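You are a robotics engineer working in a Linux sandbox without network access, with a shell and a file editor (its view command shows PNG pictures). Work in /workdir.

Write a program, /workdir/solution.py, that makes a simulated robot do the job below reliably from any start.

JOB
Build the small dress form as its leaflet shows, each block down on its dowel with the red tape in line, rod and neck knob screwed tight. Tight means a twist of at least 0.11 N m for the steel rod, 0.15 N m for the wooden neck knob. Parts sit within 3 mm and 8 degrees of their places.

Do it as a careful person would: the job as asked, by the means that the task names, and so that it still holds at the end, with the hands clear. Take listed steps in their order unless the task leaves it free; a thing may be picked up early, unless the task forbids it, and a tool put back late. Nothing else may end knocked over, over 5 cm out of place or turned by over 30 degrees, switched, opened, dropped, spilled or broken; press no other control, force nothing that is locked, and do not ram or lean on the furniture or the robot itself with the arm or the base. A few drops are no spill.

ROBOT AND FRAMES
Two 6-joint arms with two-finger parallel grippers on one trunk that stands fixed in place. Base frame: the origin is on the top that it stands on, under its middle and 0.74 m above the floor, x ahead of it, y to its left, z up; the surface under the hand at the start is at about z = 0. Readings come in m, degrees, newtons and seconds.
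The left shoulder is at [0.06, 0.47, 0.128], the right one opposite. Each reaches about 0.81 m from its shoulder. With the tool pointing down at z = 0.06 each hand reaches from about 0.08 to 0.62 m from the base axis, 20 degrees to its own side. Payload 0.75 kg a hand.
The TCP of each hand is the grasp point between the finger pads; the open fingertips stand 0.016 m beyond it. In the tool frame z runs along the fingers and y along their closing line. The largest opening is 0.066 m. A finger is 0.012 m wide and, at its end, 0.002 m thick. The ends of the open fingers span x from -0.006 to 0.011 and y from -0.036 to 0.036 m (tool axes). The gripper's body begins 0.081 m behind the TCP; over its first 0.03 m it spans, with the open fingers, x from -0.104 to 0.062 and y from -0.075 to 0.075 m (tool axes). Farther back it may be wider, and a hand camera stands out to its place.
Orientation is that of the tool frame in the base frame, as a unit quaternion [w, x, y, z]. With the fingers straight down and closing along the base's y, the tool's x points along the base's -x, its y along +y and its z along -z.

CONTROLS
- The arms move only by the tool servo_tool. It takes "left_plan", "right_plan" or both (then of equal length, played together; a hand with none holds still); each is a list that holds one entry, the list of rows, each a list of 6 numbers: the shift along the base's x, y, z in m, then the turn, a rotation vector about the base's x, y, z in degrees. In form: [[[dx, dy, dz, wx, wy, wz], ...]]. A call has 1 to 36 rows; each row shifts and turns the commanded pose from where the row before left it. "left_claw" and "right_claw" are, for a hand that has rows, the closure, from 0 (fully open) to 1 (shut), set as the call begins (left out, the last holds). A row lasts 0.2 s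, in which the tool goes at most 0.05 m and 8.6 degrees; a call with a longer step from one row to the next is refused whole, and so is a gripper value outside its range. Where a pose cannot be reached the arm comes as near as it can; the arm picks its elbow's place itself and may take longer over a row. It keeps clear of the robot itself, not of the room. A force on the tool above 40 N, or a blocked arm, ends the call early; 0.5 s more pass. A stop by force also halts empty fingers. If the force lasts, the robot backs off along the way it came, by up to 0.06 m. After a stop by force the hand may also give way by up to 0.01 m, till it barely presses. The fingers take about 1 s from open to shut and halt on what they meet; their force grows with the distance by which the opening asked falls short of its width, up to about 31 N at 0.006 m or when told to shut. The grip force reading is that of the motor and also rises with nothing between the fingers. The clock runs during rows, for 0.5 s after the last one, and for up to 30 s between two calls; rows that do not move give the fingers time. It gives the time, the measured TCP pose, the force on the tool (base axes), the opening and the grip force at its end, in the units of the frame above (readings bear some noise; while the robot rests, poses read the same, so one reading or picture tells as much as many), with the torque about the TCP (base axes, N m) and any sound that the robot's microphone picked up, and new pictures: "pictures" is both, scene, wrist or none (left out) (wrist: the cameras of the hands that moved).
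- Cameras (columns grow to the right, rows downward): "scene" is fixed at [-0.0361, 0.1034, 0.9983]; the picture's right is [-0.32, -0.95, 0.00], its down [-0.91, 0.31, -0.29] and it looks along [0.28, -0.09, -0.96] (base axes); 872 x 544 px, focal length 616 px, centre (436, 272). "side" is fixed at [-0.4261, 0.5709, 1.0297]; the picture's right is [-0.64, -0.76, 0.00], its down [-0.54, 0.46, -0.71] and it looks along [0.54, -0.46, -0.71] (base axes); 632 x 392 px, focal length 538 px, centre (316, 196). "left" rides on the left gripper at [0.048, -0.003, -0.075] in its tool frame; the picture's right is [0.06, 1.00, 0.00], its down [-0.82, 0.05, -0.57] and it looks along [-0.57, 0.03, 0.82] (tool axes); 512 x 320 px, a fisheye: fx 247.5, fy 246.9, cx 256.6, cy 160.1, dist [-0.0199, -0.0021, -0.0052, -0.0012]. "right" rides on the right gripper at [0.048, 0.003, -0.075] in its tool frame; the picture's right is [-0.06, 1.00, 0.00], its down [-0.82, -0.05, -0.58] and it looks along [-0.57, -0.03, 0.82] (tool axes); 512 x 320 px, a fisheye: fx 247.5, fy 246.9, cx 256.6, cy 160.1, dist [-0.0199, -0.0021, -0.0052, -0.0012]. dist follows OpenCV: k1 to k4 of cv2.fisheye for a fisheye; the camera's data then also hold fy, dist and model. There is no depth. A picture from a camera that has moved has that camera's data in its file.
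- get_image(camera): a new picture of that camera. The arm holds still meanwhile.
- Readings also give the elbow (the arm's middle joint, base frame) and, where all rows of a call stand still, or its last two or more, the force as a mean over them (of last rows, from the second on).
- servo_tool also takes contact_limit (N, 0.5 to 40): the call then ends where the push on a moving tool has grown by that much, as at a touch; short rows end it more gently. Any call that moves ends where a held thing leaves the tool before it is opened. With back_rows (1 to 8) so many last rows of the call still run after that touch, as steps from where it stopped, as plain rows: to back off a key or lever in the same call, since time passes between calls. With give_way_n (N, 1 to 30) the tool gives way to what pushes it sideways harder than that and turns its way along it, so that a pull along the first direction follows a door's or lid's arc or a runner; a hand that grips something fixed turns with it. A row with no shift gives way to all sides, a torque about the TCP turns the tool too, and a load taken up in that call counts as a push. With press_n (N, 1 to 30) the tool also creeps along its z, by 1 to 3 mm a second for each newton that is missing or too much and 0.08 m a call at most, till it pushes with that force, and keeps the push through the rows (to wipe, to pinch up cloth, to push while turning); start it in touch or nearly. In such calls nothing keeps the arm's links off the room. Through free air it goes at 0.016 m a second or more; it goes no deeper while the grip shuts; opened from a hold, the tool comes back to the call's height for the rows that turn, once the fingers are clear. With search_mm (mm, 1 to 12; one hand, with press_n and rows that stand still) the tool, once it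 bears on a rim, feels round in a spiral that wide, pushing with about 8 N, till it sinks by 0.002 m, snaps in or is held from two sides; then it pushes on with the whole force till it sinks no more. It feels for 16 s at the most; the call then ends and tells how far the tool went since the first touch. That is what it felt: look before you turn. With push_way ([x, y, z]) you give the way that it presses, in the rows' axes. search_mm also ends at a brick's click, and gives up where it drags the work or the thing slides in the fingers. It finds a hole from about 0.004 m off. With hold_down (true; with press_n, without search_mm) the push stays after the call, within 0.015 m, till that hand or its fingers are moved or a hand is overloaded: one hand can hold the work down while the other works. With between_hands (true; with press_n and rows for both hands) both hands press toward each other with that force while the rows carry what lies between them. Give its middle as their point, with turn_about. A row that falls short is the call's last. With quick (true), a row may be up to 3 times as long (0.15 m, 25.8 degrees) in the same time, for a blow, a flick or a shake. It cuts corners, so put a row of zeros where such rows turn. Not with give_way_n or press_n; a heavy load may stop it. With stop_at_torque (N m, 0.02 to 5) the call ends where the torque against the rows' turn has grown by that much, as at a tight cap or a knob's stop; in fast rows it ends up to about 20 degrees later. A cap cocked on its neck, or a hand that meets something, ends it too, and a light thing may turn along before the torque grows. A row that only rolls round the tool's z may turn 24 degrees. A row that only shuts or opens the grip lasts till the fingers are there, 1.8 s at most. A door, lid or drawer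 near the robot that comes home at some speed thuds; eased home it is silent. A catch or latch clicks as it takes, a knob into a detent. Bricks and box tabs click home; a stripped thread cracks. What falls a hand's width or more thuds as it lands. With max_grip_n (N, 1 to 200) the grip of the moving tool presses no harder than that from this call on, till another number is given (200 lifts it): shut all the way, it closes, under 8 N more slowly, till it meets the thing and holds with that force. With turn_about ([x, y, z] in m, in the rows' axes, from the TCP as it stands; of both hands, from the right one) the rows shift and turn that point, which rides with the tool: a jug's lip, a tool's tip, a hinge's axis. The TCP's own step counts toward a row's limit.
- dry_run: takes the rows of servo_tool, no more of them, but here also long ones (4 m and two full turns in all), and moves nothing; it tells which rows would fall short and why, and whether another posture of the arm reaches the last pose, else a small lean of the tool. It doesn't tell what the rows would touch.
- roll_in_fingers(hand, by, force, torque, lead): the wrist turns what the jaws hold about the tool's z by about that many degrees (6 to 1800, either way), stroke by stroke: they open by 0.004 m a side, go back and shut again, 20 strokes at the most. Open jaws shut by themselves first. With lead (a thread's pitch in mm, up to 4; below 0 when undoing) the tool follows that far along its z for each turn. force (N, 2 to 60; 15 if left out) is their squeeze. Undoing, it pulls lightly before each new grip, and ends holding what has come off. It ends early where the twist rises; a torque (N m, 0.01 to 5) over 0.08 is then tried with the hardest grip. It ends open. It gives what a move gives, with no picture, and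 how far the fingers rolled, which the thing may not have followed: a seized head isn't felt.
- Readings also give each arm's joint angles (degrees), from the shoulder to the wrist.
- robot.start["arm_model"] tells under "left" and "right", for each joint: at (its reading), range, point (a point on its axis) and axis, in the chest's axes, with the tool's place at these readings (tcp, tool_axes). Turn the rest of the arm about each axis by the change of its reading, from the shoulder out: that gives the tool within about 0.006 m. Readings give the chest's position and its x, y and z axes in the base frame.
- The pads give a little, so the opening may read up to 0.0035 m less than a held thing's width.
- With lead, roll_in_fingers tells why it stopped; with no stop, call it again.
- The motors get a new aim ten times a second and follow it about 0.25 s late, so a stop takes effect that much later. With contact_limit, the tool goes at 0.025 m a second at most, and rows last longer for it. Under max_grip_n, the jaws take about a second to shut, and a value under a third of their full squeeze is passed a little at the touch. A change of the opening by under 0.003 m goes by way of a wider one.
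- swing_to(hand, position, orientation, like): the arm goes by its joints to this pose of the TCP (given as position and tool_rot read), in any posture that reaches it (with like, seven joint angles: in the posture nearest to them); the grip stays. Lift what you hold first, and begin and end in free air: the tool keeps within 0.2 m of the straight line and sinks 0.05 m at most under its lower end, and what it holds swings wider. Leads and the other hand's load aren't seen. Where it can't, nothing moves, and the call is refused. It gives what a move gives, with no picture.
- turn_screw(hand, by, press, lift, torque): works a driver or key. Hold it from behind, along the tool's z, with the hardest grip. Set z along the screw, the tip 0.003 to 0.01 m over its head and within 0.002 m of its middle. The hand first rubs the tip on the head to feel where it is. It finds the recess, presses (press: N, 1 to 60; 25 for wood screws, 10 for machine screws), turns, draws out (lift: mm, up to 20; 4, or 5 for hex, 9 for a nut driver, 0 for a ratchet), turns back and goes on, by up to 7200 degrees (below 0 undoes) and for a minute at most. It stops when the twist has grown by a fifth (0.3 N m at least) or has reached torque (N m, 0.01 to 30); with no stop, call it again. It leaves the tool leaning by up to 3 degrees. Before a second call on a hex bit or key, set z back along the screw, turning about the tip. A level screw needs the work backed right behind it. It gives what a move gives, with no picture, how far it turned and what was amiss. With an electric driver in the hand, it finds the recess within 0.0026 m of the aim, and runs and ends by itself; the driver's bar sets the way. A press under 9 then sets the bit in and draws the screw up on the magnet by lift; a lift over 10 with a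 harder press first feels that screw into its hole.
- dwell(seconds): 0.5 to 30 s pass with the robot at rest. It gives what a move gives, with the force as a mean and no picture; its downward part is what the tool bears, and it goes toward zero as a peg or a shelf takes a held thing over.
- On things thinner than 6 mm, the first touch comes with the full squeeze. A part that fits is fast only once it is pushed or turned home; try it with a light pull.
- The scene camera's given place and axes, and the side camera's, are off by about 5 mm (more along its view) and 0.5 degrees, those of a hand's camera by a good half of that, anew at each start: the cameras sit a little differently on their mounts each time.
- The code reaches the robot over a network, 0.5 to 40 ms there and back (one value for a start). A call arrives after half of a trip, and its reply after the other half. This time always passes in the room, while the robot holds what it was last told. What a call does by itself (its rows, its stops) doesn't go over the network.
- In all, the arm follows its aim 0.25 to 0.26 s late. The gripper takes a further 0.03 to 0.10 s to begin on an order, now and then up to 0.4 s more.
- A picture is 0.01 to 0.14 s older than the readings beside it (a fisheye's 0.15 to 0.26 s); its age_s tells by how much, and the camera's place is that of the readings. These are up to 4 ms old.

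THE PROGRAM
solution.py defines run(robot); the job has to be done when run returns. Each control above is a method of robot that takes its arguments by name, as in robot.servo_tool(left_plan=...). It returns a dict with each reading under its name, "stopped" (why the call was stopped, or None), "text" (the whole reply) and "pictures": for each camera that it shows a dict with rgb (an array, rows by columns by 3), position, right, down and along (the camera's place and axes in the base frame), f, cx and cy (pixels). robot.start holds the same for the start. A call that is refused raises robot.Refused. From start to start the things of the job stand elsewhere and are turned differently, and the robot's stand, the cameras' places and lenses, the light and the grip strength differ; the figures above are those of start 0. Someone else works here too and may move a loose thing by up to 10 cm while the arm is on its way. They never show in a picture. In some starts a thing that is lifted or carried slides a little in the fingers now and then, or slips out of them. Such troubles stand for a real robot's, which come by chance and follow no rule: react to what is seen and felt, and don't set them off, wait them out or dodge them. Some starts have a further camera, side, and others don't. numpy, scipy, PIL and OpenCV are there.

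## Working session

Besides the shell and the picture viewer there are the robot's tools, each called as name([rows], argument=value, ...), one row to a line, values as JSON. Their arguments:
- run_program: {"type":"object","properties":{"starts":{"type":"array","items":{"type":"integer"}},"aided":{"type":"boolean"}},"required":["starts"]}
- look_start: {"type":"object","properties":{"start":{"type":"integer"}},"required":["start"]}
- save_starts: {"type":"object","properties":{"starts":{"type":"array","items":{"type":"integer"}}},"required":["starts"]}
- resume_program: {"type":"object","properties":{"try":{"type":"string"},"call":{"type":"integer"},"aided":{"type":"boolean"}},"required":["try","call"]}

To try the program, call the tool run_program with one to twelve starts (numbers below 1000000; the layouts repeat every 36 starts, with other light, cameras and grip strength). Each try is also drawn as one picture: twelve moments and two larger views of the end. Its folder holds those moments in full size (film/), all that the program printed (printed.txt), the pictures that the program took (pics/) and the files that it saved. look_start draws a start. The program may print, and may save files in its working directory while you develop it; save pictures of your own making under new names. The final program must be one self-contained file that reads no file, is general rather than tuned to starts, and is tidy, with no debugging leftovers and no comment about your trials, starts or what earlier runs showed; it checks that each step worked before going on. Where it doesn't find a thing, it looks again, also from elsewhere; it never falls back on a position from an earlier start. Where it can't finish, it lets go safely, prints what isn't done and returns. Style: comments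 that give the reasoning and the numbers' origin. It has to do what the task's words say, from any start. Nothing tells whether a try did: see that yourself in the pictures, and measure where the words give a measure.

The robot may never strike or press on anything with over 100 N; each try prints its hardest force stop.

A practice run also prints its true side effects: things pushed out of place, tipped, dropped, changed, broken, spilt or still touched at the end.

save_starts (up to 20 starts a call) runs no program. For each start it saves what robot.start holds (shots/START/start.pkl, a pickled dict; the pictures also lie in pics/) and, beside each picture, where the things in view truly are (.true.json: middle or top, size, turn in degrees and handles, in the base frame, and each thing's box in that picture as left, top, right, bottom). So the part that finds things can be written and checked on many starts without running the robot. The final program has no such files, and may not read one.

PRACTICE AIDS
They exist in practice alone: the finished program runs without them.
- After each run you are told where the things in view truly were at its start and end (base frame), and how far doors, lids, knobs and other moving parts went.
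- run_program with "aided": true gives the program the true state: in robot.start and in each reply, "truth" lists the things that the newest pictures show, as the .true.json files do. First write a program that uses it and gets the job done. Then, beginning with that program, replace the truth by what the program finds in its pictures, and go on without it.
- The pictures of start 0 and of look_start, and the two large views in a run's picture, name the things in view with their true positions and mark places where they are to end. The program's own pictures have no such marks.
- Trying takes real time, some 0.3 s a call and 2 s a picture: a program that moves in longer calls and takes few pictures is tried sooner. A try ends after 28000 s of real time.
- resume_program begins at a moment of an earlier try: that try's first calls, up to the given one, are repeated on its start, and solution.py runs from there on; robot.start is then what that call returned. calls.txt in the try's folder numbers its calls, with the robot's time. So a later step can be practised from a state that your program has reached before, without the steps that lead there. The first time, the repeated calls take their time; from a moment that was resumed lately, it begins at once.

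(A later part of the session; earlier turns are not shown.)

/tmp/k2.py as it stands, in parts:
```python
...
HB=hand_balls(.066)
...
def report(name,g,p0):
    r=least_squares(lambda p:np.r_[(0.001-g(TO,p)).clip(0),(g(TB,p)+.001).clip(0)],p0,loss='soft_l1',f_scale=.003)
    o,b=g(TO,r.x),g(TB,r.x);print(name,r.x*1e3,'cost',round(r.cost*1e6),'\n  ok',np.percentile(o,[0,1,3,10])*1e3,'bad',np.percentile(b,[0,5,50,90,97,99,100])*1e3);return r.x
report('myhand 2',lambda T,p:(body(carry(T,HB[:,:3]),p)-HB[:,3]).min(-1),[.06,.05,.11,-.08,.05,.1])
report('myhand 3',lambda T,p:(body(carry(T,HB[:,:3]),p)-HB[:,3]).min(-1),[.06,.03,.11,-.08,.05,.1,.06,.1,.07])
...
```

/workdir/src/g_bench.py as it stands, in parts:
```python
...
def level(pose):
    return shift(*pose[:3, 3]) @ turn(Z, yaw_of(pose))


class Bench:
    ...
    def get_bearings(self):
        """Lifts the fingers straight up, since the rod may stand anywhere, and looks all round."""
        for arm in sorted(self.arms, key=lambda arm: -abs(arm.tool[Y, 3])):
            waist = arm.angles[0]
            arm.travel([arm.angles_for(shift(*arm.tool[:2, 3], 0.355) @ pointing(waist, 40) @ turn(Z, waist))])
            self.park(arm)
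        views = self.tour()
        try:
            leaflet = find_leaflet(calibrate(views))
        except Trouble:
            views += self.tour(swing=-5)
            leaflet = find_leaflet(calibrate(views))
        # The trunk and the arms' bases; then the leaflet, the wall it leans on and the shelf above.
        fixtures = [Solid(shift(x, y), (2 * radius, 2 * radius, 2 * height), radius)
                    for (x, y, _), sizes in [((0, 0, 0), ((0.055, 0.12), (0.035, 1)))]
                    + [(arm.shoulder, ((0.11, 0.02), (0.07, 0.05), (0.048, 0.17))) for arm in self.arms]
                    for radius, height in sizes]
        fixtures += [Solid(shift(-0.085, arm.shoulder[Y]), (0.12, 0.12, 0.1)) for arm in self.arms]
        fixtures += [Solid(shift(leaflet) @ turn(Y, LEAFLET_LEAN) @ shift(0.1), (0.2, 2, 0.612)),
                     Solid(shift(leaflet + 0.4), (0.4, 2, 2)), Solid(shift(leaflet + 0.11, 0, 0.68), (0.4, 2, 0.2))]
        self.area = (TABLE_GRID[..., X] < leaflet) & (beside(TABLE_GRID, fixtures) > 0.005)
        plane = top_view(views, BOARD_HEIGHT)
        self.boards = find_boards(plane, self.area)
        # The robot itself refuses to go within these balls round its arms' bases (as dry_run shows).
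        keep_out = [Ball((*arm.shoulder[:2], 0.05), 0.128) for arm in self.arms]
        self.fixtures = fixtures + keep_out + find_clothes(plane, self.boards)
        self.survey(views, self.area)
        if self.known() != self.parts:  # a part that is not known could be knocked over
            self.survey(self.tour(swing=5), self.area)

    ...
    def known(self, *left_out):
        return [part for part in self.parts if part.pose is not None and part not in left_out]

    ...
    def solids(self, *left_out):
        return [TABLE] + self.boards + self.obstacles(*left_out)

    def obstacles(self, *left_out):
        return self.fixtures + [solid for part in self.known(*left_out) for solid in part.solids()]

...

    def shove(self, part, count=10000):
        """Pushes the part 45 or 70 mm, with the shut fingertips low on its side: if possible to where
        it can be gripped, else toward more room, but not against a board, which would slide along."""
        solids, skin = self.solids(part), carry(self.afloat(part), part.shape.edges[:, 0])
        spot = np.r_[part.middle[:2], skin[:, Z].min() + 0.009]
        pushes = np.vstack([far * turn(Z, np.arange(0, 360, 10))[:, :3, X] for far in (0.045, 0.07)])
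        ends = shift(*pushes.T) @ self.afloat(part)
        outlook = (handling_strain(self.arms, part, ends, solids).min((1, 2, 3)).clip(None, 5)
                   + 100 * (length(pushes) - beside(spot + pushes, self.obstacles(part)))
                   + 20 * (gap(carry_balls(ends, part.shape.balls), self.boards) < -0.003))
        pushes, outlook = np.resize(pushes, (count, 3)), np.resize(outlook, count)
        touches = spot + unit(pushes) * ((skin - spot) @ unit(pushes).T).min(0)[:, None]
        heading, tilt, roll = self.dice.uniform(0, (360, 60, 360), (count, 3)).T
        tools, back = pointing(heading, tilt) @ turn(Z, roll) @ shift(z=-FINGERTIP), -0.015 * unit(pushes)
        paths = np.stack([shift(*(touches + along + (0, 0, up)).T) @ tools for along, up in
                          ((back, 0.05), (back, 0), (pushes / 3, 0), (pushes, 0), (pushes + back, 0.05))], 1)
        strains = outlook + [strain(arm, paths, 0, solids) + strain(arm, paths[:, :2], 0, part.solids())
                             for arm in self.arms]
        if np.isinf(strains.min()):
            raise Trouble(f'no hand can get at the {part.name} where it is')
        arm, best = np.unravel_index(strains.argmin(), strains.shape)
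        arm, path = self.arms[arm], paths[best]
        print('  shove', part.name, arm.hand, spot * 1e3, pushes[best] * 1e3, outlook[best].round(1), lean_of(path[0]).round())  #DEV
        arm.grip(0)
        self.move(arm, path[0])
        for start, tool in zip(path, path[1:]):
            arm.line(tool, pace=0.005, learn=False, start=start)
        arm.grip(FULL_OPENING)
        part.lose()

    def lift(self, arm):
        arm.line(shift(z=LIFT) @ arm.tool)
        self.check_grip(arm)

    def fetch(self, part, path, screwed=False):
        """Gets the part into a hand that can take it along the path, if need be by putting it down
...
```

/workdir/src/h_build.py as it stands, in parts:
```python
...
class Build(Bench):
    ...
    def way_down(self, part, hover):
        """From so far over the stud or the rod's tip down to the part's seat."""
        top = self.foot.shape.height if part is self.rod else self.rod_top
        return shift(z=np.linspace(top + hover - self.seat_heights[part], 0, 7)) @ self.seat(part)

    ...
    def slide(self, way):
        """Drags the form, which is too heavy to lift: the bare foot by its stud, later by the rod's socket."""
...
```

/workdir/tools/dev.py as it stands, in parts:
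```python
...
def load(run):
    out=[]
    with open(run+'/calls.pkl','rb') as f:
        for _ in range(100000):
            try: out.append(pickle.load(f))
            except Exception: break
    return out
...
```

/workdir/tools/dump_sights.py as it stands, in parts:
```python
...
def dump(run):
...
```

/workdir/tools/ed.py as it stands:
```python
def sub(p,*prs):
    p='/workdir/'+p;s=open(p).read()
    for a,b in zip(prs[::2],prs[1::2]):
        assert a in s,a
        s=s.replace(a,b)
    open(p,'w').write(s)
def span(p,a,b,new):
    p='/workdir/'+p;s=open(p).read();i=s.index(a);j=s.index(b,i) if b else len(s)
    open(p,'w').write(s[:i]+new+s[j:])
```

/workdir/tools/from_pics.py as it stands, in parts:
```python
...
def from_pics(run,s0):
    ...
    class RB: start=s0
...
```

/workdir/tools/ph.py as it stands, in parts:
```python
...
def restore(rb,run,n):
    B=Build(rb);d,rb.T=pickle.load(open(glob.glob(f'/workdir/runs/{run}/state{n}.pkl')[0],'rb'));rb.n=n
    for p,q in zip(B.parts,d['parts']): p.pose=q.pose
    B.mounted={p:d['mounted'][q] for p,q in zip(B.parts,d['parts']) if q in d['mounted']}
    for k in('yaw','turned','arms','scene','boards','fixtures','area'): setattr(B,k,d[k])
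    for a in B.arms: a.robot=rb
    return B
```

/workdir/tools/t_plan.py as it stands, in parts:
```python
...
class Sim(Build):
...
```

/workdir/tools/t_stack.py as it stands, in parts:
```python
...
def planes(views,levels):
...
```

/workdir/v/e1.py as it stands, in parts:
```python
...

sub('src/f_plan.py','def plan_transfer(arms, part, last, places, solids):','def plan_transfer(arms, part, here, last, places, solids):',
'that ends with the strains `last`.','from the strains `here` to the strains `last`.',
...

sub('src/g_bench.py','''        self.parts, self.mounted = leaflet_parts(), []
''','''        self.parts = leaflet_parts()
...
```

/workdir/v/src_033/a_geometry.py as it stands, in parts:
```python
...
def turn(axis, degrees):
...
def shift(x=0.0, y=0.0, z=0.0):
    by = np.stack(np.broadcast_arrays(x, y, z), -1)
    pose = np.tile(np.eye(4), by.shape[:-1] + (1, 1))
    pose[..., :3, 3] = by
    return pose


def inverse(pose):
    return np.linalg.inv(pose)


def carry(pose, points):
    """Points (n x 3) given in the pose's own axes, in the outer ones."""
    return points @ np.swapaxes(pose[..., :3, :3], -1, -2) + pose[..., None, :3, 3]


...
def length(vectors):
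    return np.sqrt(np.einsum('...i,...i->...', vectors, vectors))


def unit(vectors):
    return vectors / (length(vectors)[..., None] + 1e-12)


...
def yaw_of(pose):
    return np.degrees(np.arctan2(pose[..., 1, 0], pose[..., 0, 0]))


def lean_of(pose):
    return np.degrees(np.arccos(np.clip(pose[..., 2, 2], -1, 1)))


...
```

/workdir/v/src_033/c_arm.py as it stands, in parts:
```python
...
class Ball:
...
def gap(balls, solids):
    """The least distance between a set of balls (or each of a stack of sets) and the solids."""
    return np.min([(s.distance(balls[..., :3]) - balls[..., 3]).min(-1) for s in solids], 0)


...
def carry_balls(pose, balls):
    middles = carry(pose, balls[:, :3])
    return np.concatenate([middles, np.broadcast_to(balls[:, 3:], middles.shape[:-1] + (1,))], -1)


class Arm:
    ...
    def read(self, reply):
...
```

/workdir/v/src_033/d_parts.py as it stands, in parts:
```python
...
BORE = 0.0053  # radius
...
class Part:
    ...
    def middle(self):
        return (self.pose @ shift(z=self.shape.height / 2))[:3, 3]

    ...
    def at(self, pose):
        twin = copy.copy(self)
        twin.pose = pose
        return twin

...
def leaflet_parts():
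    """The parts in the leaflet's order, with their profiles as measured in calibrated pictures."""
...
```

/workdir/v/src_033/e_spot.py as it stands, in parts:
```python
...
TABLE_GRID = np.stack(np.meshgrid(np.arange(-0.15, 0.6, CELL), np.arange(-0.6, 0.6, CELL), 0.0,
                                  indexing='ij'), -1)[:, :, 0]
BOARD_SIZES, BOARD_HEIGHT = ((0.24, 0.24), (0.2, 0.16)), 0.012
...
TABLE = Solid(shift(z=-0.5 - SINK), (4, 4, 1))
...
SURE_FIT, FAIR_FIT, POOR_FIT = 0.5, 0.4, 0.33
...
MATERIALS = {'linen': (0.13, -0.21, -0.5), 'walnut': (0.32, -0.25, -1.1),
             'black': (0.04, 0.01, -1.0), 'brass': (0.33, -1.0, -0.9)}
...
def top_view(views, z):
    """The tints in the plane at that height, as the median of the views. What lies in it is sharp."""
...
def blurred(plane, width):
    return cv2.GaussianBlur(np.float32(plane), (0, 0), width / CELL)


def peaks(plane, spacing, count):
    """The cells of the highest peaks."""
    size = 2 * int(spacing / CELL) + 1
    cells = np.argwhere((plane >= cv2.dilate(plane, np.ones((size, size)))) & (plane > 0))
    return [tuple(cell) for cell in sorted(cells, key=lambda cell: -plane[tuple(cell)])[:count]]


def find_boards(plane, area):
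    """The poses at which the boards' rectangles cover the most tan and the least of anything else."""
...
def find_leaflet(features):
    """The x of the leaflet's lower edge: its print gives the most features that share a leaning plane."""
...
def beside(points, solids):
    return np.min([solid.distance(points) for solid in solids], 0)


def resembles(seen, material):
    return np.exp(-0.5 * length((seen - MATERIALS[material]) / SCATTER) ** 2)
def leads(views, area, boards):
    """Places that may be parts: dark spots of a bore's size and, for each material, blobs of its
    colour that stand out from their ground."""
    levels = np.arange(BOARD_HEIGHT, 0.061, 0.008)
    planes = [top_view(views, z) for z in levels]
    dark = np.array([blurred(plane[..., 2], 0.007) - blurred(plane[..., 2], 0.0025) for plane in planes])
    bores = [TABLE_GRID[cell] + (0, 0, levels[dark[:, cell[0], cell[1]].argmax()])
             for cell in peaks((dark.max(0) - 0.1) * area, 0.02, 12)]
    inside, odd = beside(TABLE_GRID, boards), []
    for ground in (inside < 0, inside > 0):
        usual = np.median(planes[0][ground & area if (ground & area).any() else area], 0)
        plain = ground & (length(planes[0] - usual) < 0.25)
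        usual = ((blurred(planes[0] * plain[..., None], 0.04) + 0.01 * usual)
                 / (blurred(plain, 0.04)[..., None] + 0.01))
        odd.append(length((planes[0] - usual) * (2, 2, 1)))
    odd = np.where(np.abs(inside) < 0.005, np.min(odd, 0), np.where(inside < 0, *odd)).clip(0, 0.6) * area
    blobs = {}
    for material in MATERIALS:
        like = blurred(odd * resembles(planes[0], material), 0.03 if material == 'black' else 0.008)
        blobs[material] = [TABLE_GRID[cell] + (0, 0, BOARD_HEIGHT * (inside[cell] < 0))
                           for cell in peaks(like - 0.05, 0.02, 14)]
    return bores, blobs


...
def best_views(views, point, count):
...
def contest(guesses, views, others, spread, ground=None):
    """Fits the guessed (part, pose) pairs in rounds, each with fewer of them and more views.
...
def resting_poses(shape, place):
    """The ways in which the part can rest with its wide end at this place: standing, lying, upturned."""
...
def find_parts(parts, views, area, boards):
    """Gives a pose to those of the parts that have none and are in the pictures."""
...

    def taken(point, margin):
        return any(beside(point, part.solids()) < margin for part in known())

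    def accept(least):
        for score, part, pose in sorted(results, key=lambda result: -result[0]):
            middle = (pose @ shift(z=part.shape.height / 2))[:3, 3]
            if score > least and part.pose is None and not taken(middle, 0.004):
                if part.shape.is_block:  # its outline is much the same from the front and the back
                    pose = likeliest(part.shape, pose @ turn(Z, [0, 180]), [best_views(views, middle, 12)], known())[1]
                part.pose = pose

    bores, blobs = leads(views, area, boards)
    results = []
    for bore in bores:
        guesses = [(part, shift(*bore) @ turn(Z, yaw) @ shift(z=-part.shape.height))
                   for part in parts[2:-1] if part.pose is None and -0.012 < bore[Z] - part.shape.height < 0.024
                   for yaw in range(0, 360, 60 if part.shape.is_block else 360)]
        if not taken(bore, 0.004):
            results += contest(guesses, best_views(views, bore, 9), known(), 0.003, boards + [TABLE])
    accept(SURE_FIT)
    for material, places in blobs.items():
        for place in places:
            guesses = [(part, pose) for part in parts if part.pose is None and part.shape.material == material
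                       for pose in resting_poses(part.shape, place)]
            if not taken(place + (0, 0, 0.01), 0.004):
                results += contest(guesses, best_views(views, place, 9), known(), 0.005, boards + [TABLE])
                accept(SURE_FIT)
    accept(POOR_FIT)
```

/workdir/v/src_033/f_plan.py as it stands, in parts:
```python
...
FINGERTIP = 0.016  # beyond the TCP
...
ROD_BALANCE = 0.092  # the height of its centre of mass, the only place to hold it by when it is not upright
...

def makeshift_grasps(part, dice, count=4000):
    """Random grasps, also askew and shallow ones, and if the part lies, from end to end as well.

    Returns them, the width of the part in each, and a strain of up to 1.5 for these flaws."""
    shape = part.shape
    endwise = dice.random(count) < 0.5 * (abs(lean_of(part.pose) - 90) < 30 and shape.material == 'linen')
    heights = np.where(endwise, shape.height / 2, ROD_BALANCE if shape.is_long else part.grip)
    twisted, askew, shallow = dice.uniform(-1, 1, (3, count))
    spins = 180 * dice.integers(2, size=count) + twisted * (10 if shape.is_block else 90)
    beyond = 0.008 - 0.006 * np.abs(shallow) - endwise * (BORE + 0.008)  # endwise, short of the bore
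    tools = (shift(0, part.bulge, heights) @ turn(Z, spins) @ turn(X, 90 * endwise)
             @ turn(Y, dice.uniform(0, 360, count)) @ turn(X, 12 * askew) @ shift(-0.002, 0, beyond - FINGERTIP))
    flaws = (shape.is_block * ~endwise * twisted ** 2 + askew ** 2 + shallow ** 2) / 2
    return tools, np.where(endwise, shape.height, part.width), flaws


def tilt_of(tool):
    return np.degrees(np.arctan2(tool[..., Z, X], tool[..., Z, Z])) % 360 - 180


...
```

View /tmp/o.png

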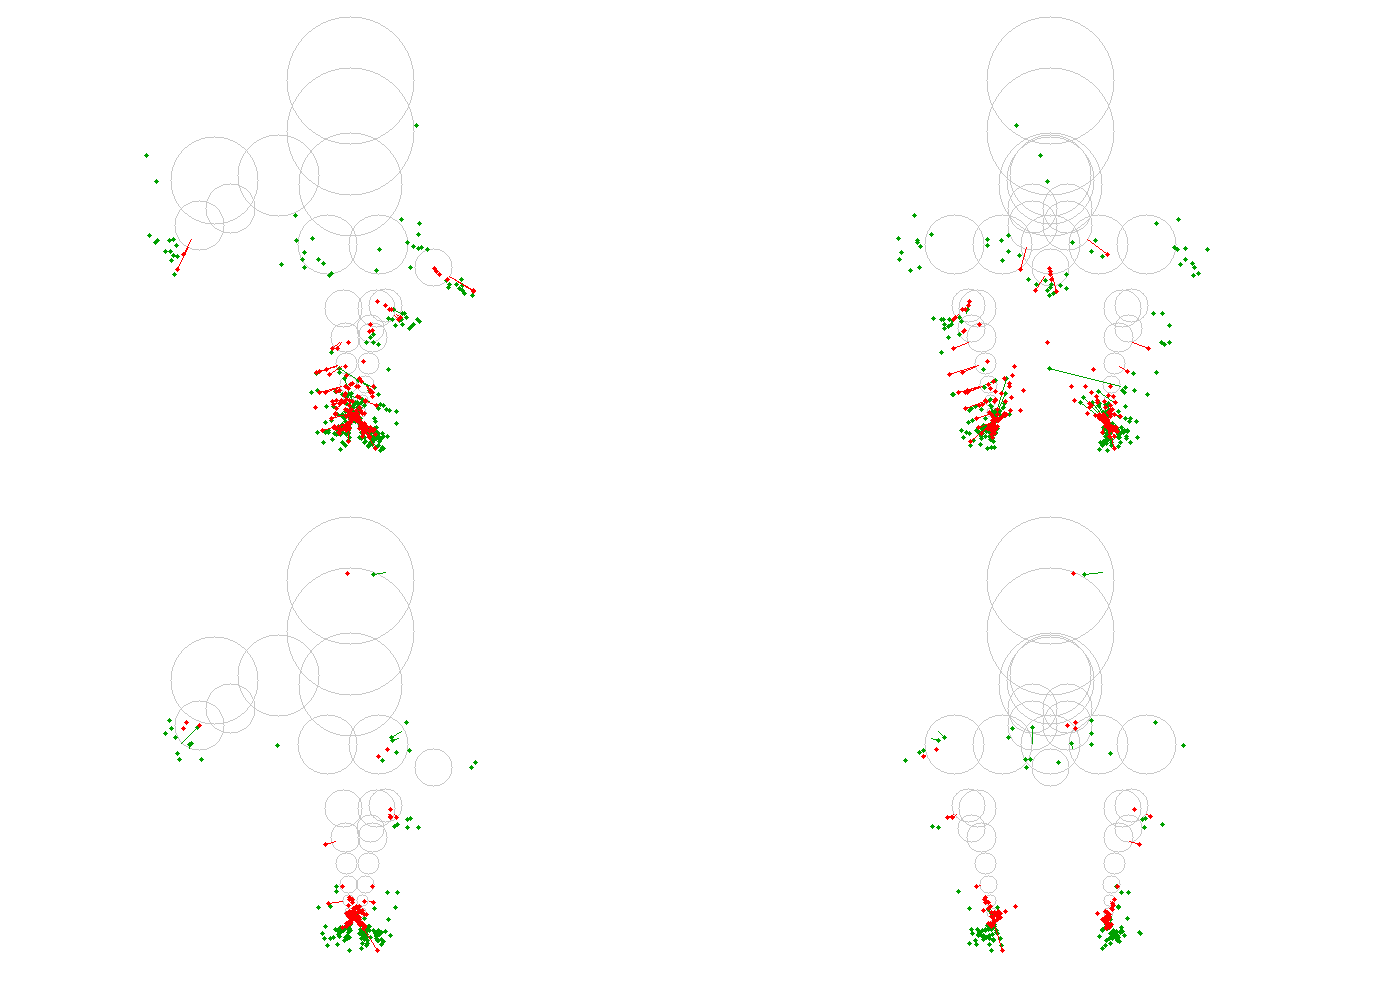

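```bash
cd /workdir; cat > /tmp/k4.py <<'EOF'
exec(open('/tmp/k2.py').read().split("report('myhand 2'")[0])
low=lambda T:(T[:,2,3]<.2)&(T[:,1,3]<.24)&(gap(carry_balls(T,HB),[Ball((-.092,0,.047),.086)])>0)
TO,TB=TO[low(TO)],TB[low(TB)];print(len(TO),len(TB))
def sym(P,p):
    Q=np.abs(P-(.06,0,0));Q[...,2]=P[...,2]
    return np.min([length(Q-c[:3])-c[3] for c in p.reshape(-1,4)],0)
G=lambda T,p:(sym(carry(T,HB[:,:3]),p)-HB[:,3]).min(-1)
report('4',G,[.03,.03,.04,.08])
report('4+1',G,[.04,.04,.02,.07,0,0,.08,.08])
def cyl(T,p):
    P=carry(T,HB[:,:3])-(.06,0,0);return (np.hypot((length(P[...,:2])-p[0]).clip(0),(P[...,2]-p[1]).clip(0))-p[2]-HB[:,3]).min(-1)
report('cyl',cyl,[.03,.05,.08])
im=np.full((900,1500,3),255,np.uint8)
for T,col in((TO,(0,160,0)),(TB,(0,0,255))):
    P=carry(T,HB[:,:3])-(.06,0,.04);d=length(P)-HB[:,3];k=d.argmin(1);P=unit(P[np.arange(len(P)),k])*d.min(1)[:,None]
    for p,kk in zip(P,k):
        if length(p)<.135 and HB[kk,2]>-.005:
            cv2.circle(im,(int(length(p[:2])*4000),int(700-p[2]*4000)),3,col,-1)
            cv2.circle(im,(int(1050+np.degrees(np.arctan2(p[1],p[0]))*2.4),int(450-(length(p)-.11)*12000)),3,col,-1)
cv2.circle(im,(0,700),440,(0,0,0));cv2.circle(im,(0,660),512,(150,150,150))
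cv2.imwrite('/tmp/o.png',im)
EOF
python3 /tmp/k4.py
```

```text
1007 279
706 177
4 [30.7 26.1 54.7 79.2] cost 2408 
  ok [-36.6 -17.7  -6.7   2.5] bad [-41.4 -23.9  -3.8   9.2  25.8  37.5  43.3]
4+1 [ 39.1  34.   52.4  70.4  14.   20.4 176.9  12.8] cost 1539 
  ok [-35.3 -14.3  -5.2   2.3] bad [-41.1 -18.6  -3.9   6.8  13.3  14.3  16.3]
cyl [ 11.4  44.6 100.4] cost 3534 
  ok [-54.6 -24.3 -13.1   2.6] bad [-59.8 -33.8  -4.4  10.8  21.3  28.   32.2]
```

View /tmp/o.png

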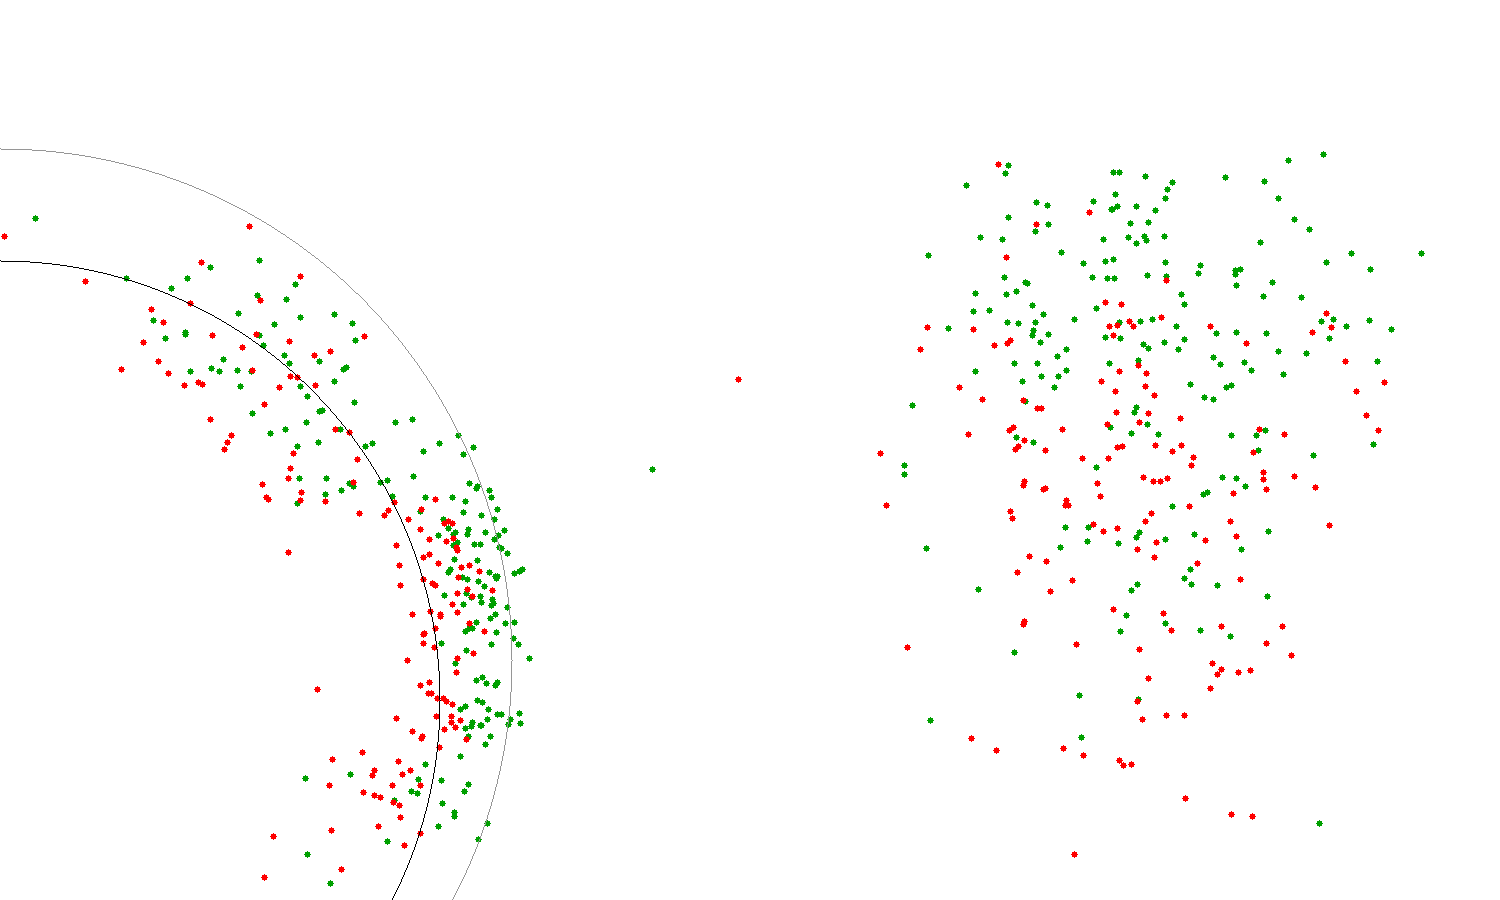

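```bash
cd /workdir; cat tools/ed.py; cat tools/t_plan.py; python3 - <<'EOF'
import sys; sys.path.insert(0,'tools')
from ed import *
sub('src/e_spot.py','''    """Places that may be parts: dark spots of a bore's size and, for each material, blobs of its
    colour that stand out from their ground."""''','''    """What may be parts: the places of dark spots of a bore's size and, for each material, a map
    of the blobs of its colour that stand out from their ground."""''',
'''    blobs = {}
    for material in MATERIALS:
        like = blurred(odd * resembles(planes[0], material), 0.03 if material == 'black' else 0.008)
        blobs[material] = [TABLE_GRID[cell] + (0, 0, BOARD_HEIGHT * (inside[cell] < 0))
                           for cell in peaks(like - 0.05, 0.02, 14)]
    return bores, blobs
''','''    return bores, {name: blurred(odd * resembles(planes[0], name), 0.03 if name == 'black' else 0.008) - 0.05
                   for name in MATERIALS}
''',
'''    def taken(point, margin):
        return any(beside(point, part.solids()) < margin for part in known())
''','''    def taken(point):
        return any(beside(point, part.solids()) < 0.004 for part in known())

    def free_peaks(blob):
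        for cell in peaks(blob, 0.02, 150):
            place = TABLE_GRID[cell] + (0, 0, BOARD_HEIGHT * (beside(TABLE_GRID[cell], boards) < 0))
            if not taken(place + (0, 0, 0.01)):
                yield place
''','not taken(middle, 0.004)','not taken(middle)','not taken(bore, 0.004)','not taken(bore)',
'''    for material, places in blobs.items():
        for place in places:
            guesses = [(part, pose) for part in parts if part.pose is None and part.shape.material == material
                       for pose in resting_poses(part.shape, place)]
            if not taken(place + (0, 0, 0.01), 0.004):
                results += contest(guesses, best_views(views, place, 9), known(), 0.005, boards + [TABLE])
                accept(SURE_FIT)
    accept(POOR_FIT)
''','''    # A guess may be some 16 mm off, but a block's blob may peak at its ends, 30 mm from its middle.
    # So if the peaks lead to nothing, the blobs are combed in steps of 21 mm.
    teeth = ~(np.indices(area.shape) % 7).any(0)
    for comb, count, least in ((True, 12, FAIR_FIT), (teeth, 25, POOR_FIT)):
        for material, blob in blobs.items():
            for place in itertools.islice(free_peaks(blob * comb), count):
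                guesses = [(part, pose) for part in parts if part.pose is None and part.shape.material == material
                           for pose in resting_poses(part.shape, place)]
                if not guesses:
                    break
                results += contest(guesses, best_views(views, place, 9), known(), 0.005, boards + [TABLE])
                accept(SURE_FIT)
        accept(least)
''')
sub('src/g_bench.py','''        keep_out = [Ball((*arm.shoulder[:2], 0.05), 0.128) for arm in self.arms]
''','''        keep_out = [Ball((x, arm.shoulder[Y], 0.05), radius)
                    for arm in self.arms for x, radius in ((arm.shoulder[X], 0.128), (-0.092, 0.088))]
''')
old=open('v/src_032/g_bench.py').read();new=open('src/g_bench.py').read()
cut=lambda s:s[s.index('    def shove('):s.index('    def lift(')]
open('src/g_bench.py','w').write(new.replace(cut(new),cut(old)))
EOF
sed -n '/def shove/,/def lift/p' src/g_bench.py
```

```text
def sub(p,*prs):
    p='/workdir/'+p;s=open(p).read()
    for a,b in zip(prs[::2],prs[1::2]):
        assert a in s,a
        s=s.replace(a,b)
    open(p,'w').write(s)
def span(p,a,b,new):
    p='/workdir/'+p;s=open(p).read();i=s.index(a);j=s.index(b,i) if b else len(s)
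    open(p,'w').write(s[:i]+new+s[j:])
import os; os.environ['OMP_NUM_THREADS']=os.environ['OPENBLAS_NUM_THREADS']='1'
from ph import *
import ph,io,contextlib,types
ph.agreed_pose=lambda s,p,*a:(p,3)
from lay import truth
s0=pickle.load(open('/workdir/shots/0/start.pkl','rb'))
class RB: start=last=s0
def send(s,aims,**o):
    s.aim=aims[-1];s.motors=s.angles_for(s.aim);s.rows=getattr(s,'rows',0)+len(aims)
    if s.hand+'_claw' in o: s.opening=(1-o[s.hand+'_claw'])*.066
    return o.get('stop_at_torque',0)>.1
Arm.send=send;ph.SOFTNESS=0*SOFTNESS;ph.FRICTION_LAG=0*FRICTION_LAG
class Sim(Build):
    def look(s,*c): return [types.SimpleNamespace(eye=x.arm.tool[:3,3] if x.arm else np.ones(3)) for x in c]
    def refit(s,*a,**k): pass
    def measure_hold(s,*a,**k): pass
    def check_grip(s,arm): arm.opening=arm.width
    def shove(s,p):
        q=p.pose;T=[];l=Arm.line;Arm.line=lambda a,t,**k:(T.append(t),l(a,t,**k))
        try: Build.shove(s,p)
        finally: Arm.line=l
        p.pose=shift(*.75*(T[2]-T[0])[:3,3])@q;s.log+='>'
    def check_way_round(s,*a): pass
    def dislodge(s,p): s.log+='~';Build.dislodge(s,p)
    def put_down(s,arm,pose):
        p=arm.held;Build.put_down(s,arm,pose);l=lean_of(p.pose)
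        if 5<l<45: p.pose=level(p.pose);p.pose[2,3]=.012*(beside(p.pose[:3,3]*[1,1,0],s.boards)<0)
        if l>5: s.log+=f'({l:.0f})'
    def survey(s,*v): pass
    def registered(s,*v): return [0]*2
    def locate(s,*v,**k): return s.seat(s.foot),1
    def swing(s,arm,t,e=0): Build.swing(s,arm,t);return np.array([.3*(arm.opening<.03)])
    def steer(s,arm,pose,*a,**k):
        up=pose[2,3]-(arm.tool@arm.hold)[2,3]
        if up>.0075 and arm.held in(s.rod,s.knob): return -up
        return Build.steer(s,arm,pose,*a,**k)
    def pick(s,arm,part,*g): s.log+=arm.hand[0].upper() if part is s.cur or part is s.foot else part.name[:2];Build.pick(s,arm,part,*g)
def make(n,seed=0):
    T=truth(n);n==17 and T.setdefault('dress form leaflet',dict(centre=[T['stem board']['centre'][0]+.231,T['stem board']['centre'][1]+.219,0]));B=Sim(RB);B.log='';rg=np.random.default_rng(seed)
    ph.calibrate=lambda v:0;ph.find_leaflet=lambda f:T['dress form leaflet']['centre'][0]-.1;ph.top_view=lambda *a:0
    lf=np.array(T['dress form leaflet']['centre'])
    T.setdefault('block board',dict(centre=lf+[-.235,.25,0],yaw=-90,size=[.24,.24]));T.setdefault('stem board',dict(centre=lf+[-.231,-.219,0],yaw=-90,size=[.16,.2]))
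    ph.find_boards=lambda *a:[Solid(shift(*T[k]['centre'][:2],-SINK)@turn(Z,T[k]['yaw']),T[k]['size'][:2]+[.024]) for k in('block board','stem board')]
    ph.find_clothes=lambda *a:[Solid(shift(*(lf[:2]+d)),(.18,.18,.12),.09) for d in([.0,.36],[.03,-.35],[-.15,.62])]
    B.get_bearings()
    for p in B.parts:
        t=T.get(LONG.get(p.name,p.name))
        if t is None: B.log+=f'({p.name}?)';continue
        tl=t['tilt'];c=[shift(*t['centre'])@turn(Z,d)@turn(X,tl)@turn(Z,t['yaw']-d)@shift(z=-p.shape.top/2) for d in rg.uniform(0,360,60)]
        p.pose=max(c,key=lambda q:round(beside(carry(q,p.shape.edges[:,0]),B.boards+[TABLE]).min(),3))
    return B
if __name__=='__main__':
  for n in map(int,sys.argv[1:]):
    t0=time.time()
    with contextlib.redirect_stdout(io.StringIO()) as f:
      B=make(n%36,n)
      for p in B.parts[1:]:
        f={B.rod:B.fit_rod,B.knob:B.fit_knob}.get(p,B.thread)
        B.log+=' ';B.cur=p
        if p.pose is None: B.mount(p);continue
        try: f(p)
        except Trouble as e:
            B.log+=f'[{f.__name__} {p.name}: {e}]'
            if p is B.foot: break
            p.pose=B.seat(p);B.mount(p)
            for a in B.arms: a.held=None;a.motors=PARKED*1.
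    print(n,B.log,f'{time.time()-t0:.0f}s',sum(a.rows for a in B.arms),flush=True)
    def shove(self, part, count=6000):
        """Pushes the part some 45 mm, with the shut fingertips low on its side: if possible to where
        it can be gripped, else toward more room, but not against a board, which would slide along."""
        solids, skin = self.solids(part), carry(self.afloat(part), part.shape.edges[:, 0])
        spot = np.r_[part.middle[:2], skin[:, Z].min() + 0.009]
        ways = turn(Z, np.arange(0, 360, 10))[:, :3, X]
        ends = shift(*0.045 * ways.T) @ self.afloat(part)
        outlook = (handling_strain(self.arms, part, ends, solids).min((1, 2, 3)).clip(None, 5)
                   - 100 * beside(spot + 0.045 * ways, self.obstacles(part))
                   + 20 * (gap(carry_balls(ends, part.shape.balls), self.boards) < -0.003))
        ways, outlook = np.resize(ways, (count, 3)), np.resize(outlook, count)
        starts = spot + ways * (((skin - spot) @ ways.T).min(0)[:, None] - 0.015)
        heading, tilt, roll = self.dice.uniform(0, (360, 60, 360), (count, 3)).T
        tools = pointing(heading, tilt) @ turn(Z, roll) @ shift(z=-FINGERTIP)
        paths = np.stack([shift(*(starts + along * ways + (0, 0, up)).T) @ tools
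                          for along, up in ((0, 0.05), (0, 0), (0.03, 0), (0.06, 0), (0.045, 0.05))], 1)
        strains = outlook + [strain(arm, paths, 0, solids) + strain(arm, paths[:, :2], 0, part.solids())
                             for arm in self.arms]
        if np.isinf(strains.min()):
            raise Trouble(f'no hand can get at the {part.name} where it is')
        arm, best = np.unravel_index(strains.argmin(), strains.shape)
        arm, path = self.arms[arm], paths[best]
        print('  shove', part.name, arm.hand, spot * 1e3, ways[best], outlook[best].round(1), lean_of(path[0]).round())  #DEV
        arm.grip(0)
        self.move(arm, path[0])
        for start, tool in zip(path, path[1:]):
            arm.line(tool, pace=0.005, learn=False, start=start)
        arm.grip(FULL_OPENING)
        part.lose()

    def lift(self, arm):
```

```bash
cd /workdir; python3 - <<'EOF'
import sys; sys.path.insert(0,'tools')
from ed import *
span('src/f_plan.py','def makeshift_grasps','def tilt_of','''def makeshift_grasps(part, dice, count=6000):
    """Random grasps: also askew, shallow and off a block's middle and, if the part lies, from end to end.

    Returns them, the width of the part in each, and a strain of 0.5 or so for each of these flaws."""
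    shape = part.shape
    endwise = dice.random(count) < 0.5 * (abs(lean_of(part.pose) - 90) < 30 and shape.material == 'linen')
    heights = np.where(endwise, shape.height / 2, ROD_BALANCE if shape.is_long else part.grip)
    twisted, askew, shallow, aside = dice.uniform(-1, 1, (4, count))
    aside *= 0.45 * shape.is_block * ~endwise  # of the half length; there the sides slope by 20 degrees
    spins = 180 * dice.integers(2, size=count) + twisted * (10 if shape.is_block else 90)
    beyond = 0.008 - 0.006 * np.abs(shallow) - endwise * (BORE + 0.008)  # endwise, short of the bore
    tools = (shift(aside * shape.radius, part.bulge, heights) @ turn(Z, spins) @ turn(X, 90 * endwise)
             @ turn(Y, dice.uniform(0, 360, count)) @ turn(X, 12 * askew) @ shift(-0.002, 0, beyond - FINGERTIP))
    flaws = (shape.is_block * ~endwise * twisted ** 2 + askew ** 2 + shallow ** 2) / 2 + 5 * aside ** 2
    return tools, np.where(endwise, shape.height, part.width * np.sqrt(1 - aside ** 2)), flaws


''')
EOF
cat > /tmp/b.py <<'EOF'
import sys; sys.path.insert(0,'/workdir/tools')
from from_pics import *
s0=pickle.load(open('/workdir/shots/1029/start.pkl','rb'))
B,V=from_pics('033_start1029',s0)
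lx=find_leaflet(B.points)
area=(TABLE_GRID[...,0]<lx+.0)&(length(TABLE_GRID)>.06)&(np.hypot(TABLE_GRID[...,0]-.06,abs(TABLE_GRID[...,1])-.47)>.115)
bo=find_boards(top_view(V[:25],.012),area);out=[]
for a,b in((0,100),(586,602),(614,631),(642,659),(669,686)):
    P=leaflet_parts()
    for p in P: p.pose=shift(2,2,0)
    P[6].pose=None
    find_parts(P,[v for v in V if a<=v.n<=b],area&(length(TABLE_GRID-(.08,.35,0))<.15),bo);print(P[6].middle*1e3,yaw_of(P[6].pose),lean_of(P[6].pose));out.append(P[6].pose)
pickle.dump(out,open('/tmp/bust.pkl','wb'))
EOF
cat > /tmp/a3.py <<'EOF'
exec(open('/tmp/a.py').read().split("W=[v")[0])
for a,b in((806,822),(825,899),(902,976)):
    P=leaflet_parts()
    for p in P: p.pose=shift(.238,.08,0)
    P[8].pose=shift(.171,-.078,0);P[9].pose=shift(.174,-.272,0)
    P[7].pose=None;t=time.time()
    find_parts(P,[v for v in V if a<=v.n<=b],area,bo);print(P[7].pose is not None and (P[7].middle*1e3,yaw_of(P[7].pose),lean_of(P[7].pose)),time.time()-t)
EOF
python3 /tmp/b.py & python3 /tmp/a3.py; wait
cat > /tmp/s.py <<'EOF'
import sys; sys.path.insert(0,'/workdir/tools')
from t_plan import *
class R2(RB): pass
for k in map(int,sys.argv[1:]):
    B0=restore(R2,'032_start165',548);B=Sim(RB);B.__dict__.update(vars(B0));B.log='';B.dice=np.random.default_rng(k);p=B.cur=B.parts[6]
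    del R2.n
    B.fixtures+=[Ball((-.092,.47,.05),.088)];p.pose=pickle.load(open('/tmp/bust.pkl','rb'))[k%5]
    t=time.time()
    with contextlib.redirect_stdout(io.StringIO()) as f:
      try: B.fetch(p,B.way_down(p,.012))
      except Trouble as e: B.log+=str(e)
    print('==',k,B.log,time.time()-t,*[l for l in f.getvalue().split('\n') if l.startswith(('  s','  f','  d'))],sep='\n')
EOF
python3 /tmp/s.py 0 2 > /tmp/1.txt & python3 /tmp/s.py 1 3 4; wait; cat /tmp/1.txt
```

```text
[121.  352.8  34.6] 38.13091086803902 1.6919533481405717
[ 80.2 341.4  22.6] 51.97575556873007 0.49795492583936674
[109.5 343.   22.5] 67.26625244107736 0.8138427171483392
[ 48.4 335.9  23. ] 44.65598118659872 1.2444442217114349
[-19.8 352.6  23.2] -53.20949887154895 4.091685945366656
[array([ 0.2,  0.2,  0.1, -0.5,  1. , -1.8]), array([-0.5,  0.1,  0.2,  1.4,  0.4, -1.3])]
[array([288., 306.,  -2.]), array([ 285., -162.,   -2.])]
(array([178.5, 357.7,  31.7]), np.float64(7.0997201967249906), np.float64(105.65919533602802)) 12.104738473892212
(array([178.2, 358.1,  31.1]), np.float64(6.745790161913024), np.float64(105.1447690288172)) 16.168710470199585
(array([178.3, 357.9,  31.3]), np.float64(6.917611319570245), np.float64(105.27963875712076)) 15.67024302482605
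==
1
~>~no hand can get at the bust block where it is
11.387775659561157
  shove bust block left [ 80.2 341.4   9. ] [0.9 0.5 0. ] 25.0 129.0
==
3
~LLL
3.576962471008301
  dislodge bust block left 2.32 0.0494204945522036 0.066 0.5810589482127351 1.0
  fetch bust block left -38.0 [246. 336.  12.] 0.0 (array([282., 264.,  12.]), np.float64(0.0))
  fetch bust block left 55.0 [282. 264.  12.] 0.0 None
==
4
~>~>~no hand can get at the bust block where it is
13.945071697235107
  shove bust block left [-19.8 352.6   9. ] [-0.9  0.5  0. ] 2.9 127.0
  shove bust block left [-58.8 375.1   9. ] [1. 0. 0.] 5.1 150.0
==
0
~>~>LL
13.433451652526855
  shove bust block left [121.  352.8  20.6] [-0.9 -0.5  0. ] 3.4 132.0
  shove bust block left [ 82.  330.3  20.4] [-0.9 -0.5  0. ] -3.2 129.0
  fetch bust block left 20.0 [ 43.7 307.5  12.2] 2.0 (array([282., 264.,  12.]), np.float64(0.0))
  fetch bust block left 55.0 [282. 264.  12.] 0.0 None
==
2
~LLL
3.9261467456817627
  dislodge bust block left 3.13 0.050371724366442175 0.066 0.5369786952011979 1.0
  fetch bust block left -38.0 [192. 318.  12.] 0.0 (array([282., 264.,  12.]), np.float64(0.0))
  fetch bust block left 55.0 [282. 264.  12.] 0.0 None
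```

```bash
cd /workdir; python3 - <<'EOF'
import sys; sys.path.insert(0,'tools')
from ed import *
sub('src/g_bench.py','''    def shove(self, part, count=6000):
        """Pushes the part some 45 mm, with the shut fingertips low on its side: if possible to where
        it can be gripped, else toward more room, but not against a board, which would slide along."""
''','''    def shove(self, part, count=12000):
        """Pushes the part some 45 mm, with the shut fingertips so low on its side that it does not tip: if
        possible to where it can be gripped, else toward more room, but not against a board, which would slide."""
''','''                   - 100 * beside(spot + 0.045 * ways, self.obstacles(part))
''','''                   - 100 * beside(np.r_[spot[:2], 0.04] + 0.045 * ways, self.obstacles(part))
''','''        heading, tilt, roll = self.dice.uniform(0, (360, 60, 360), (count, 3)).T
''','''        starts[:, Z] += self.dice.uniform(0, 0.75 * part.shape.depth - 0.009, count)
        heading, tilt, roll = self.dice.uniform(0, (360, 60, 360), (count, 3)).T
''')
sub('tools/t_plan.py',"p.pose=shift(*.75*(T[2]-T[0])[:3,3])@q;s.log+='>'","""d=.75*(T[2]-T[0])[:3,3];d=turn(Z,s.dice.uniform(-15,15))[:3,:3]@d;c=shift(*p.at(q).middle)
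        p.pose=shift(*d)@c@turn(Z,s.dice.uniform(-25,25))@inverse(c)@q;s.log+='>'
        if lean_of(p.pose)<30: p.pose=level(p.pose);p.pose[2,3]=.012*(beside(p.pose[:3,3]*[1,1,0],s.boards)<0)""")
EOF
grep -n "shove\|dislodge" src/h_build.py; python3 /tmp/s.py 0 5 10 15 > /tmp/1.txt & python3 /tmp/s.py 1 6 4 9; wait; cat /tmp/1.txt
```

```text
==
1
~>~LLL
10.935920238494873
  shove bust block left [ 80.2 341.4   9. ] [-1.  -0.2  0. ] 3.9 140.0
  dislodge bust block left 0.58 0.052068684571854276 0.066 0.6107013859998387 0.0
  fetch bust block left 0.0 [282. 264.  12.] 0.0 (array([282., 282.,  12.]), np.float64(0.0))
  fetch bust block left 55.0 [282. 282.  12.] 0.0 None
==
6
~>~LL
10.60681939125061
  shove bust block left [ 80.2 341.4   9. ] [-1.  -0.2  0. ] 3.9 135.0
  dislodge bust block left 2.37 0.04987297875195877 0.066 0.43629904114533713 0.0
  fetch bust block left 55.0 [264. 354.  12.] 0.0 None
==
4
~>~>~>~no hand can get at the bust block where it is
27.40297293663025
  shove bust block left [-19.8 352.6   9. ] [-0.9  0.3  0. ] 3.1 143.0
  shove bust block left [-63.2 367.    9. ] [ 1.  -0.2  0. ] 4.2 125.0
  shove bust block left [-18.2 365.8   9. ] [-0.6  0.8  0. ] 5.4 124.0
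==
9
~>~LLL
11.164331436157227
  shove bust block left [-19.8 352.6   9. ] [-0.9  0.3  0. ] 3.1 139.0
  dislodge bust block left 2.41 0.05000487998256731 0.066 0.42936185644037117 0.0
  fetch bust block left 0.0 [282. 264.  12.] 0.0 (array([300., 246.,  12.]), np.float64(0.0))
  fetch bust block left 55.0 [300. 246.  12.] 0.0 None
==
0
~>~>LL
19.21897530555725
  shove bust block left [121.  352.8  20.6] [0.9 0.3 0. ] 3.3 133.0
  shove bust block left [161.2 373.5  21. ] [0.9 0.5 0. ] -1.8 140.0
  fetch bust block left 20.0 [204.6 385.3  12. ] 0.0 (array([264., 318.,  12.]), np.float64(0.0))
  fetch bust block left 55.0 [264. 318.  12.] 0.0 None
==
5
~>~>~>LL
28.844218015670776
  shove bust block left [121.  352.8  20.6] [0.9 0.3 0. ] 3.3 131.0
  shove bust block left [160.2 375.6  21. ] [0.8 0.6 0. ] 2.8 135.0
  shove bust block left [194.8 404.3  21. ] [0.8 0.6 0. ] -4.4 125.0
  fetch bust block left -38.0 [231.5 430.3   0. ] 0.0 (array([282., 264.,  12.]), np.float64(0.0))
  fetch bust block left 55.0 [282. 264.  12.] 0.0 None
==
10
~>~>LL
18.599833250045776
  shove bust block left [121.  352.8  20.6] [-0.9 -0.5  0. ] 3.6 137.0
  shove bust block left [ 79.7 336.2   9. ] [-0.9 -0.3  0. ] 2.7 146.0
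  fetch bust block left -20.0 [ 41.6 312.2   0. ] 0.0 (array([282., 264.,  12.]), np.float64(0.0))
  fetch bust block left 55.0 [282. 264.  12.] 0.0 None
==
15
~>~>~>~>L
36.86447882652283
  shove bust block left [121.  352.8  20.6] [0.9 0.3 0. ] 3.3 120.0
  shove bust block left [160.6 375.2  21. ] [0.8 0.6 0. ] 2.7 137.0
  shove bust block left [187.4 411.3  21. ] [-0.2 -1.   0. ] 2.0 129.0
  shove bust block left [170.1 369.8  21. ] [-0.3 -0.9  0. ] -3.8 133.0
  fetch bust block left 55.0 [159.  326.2  12. ] 0.0 None
```

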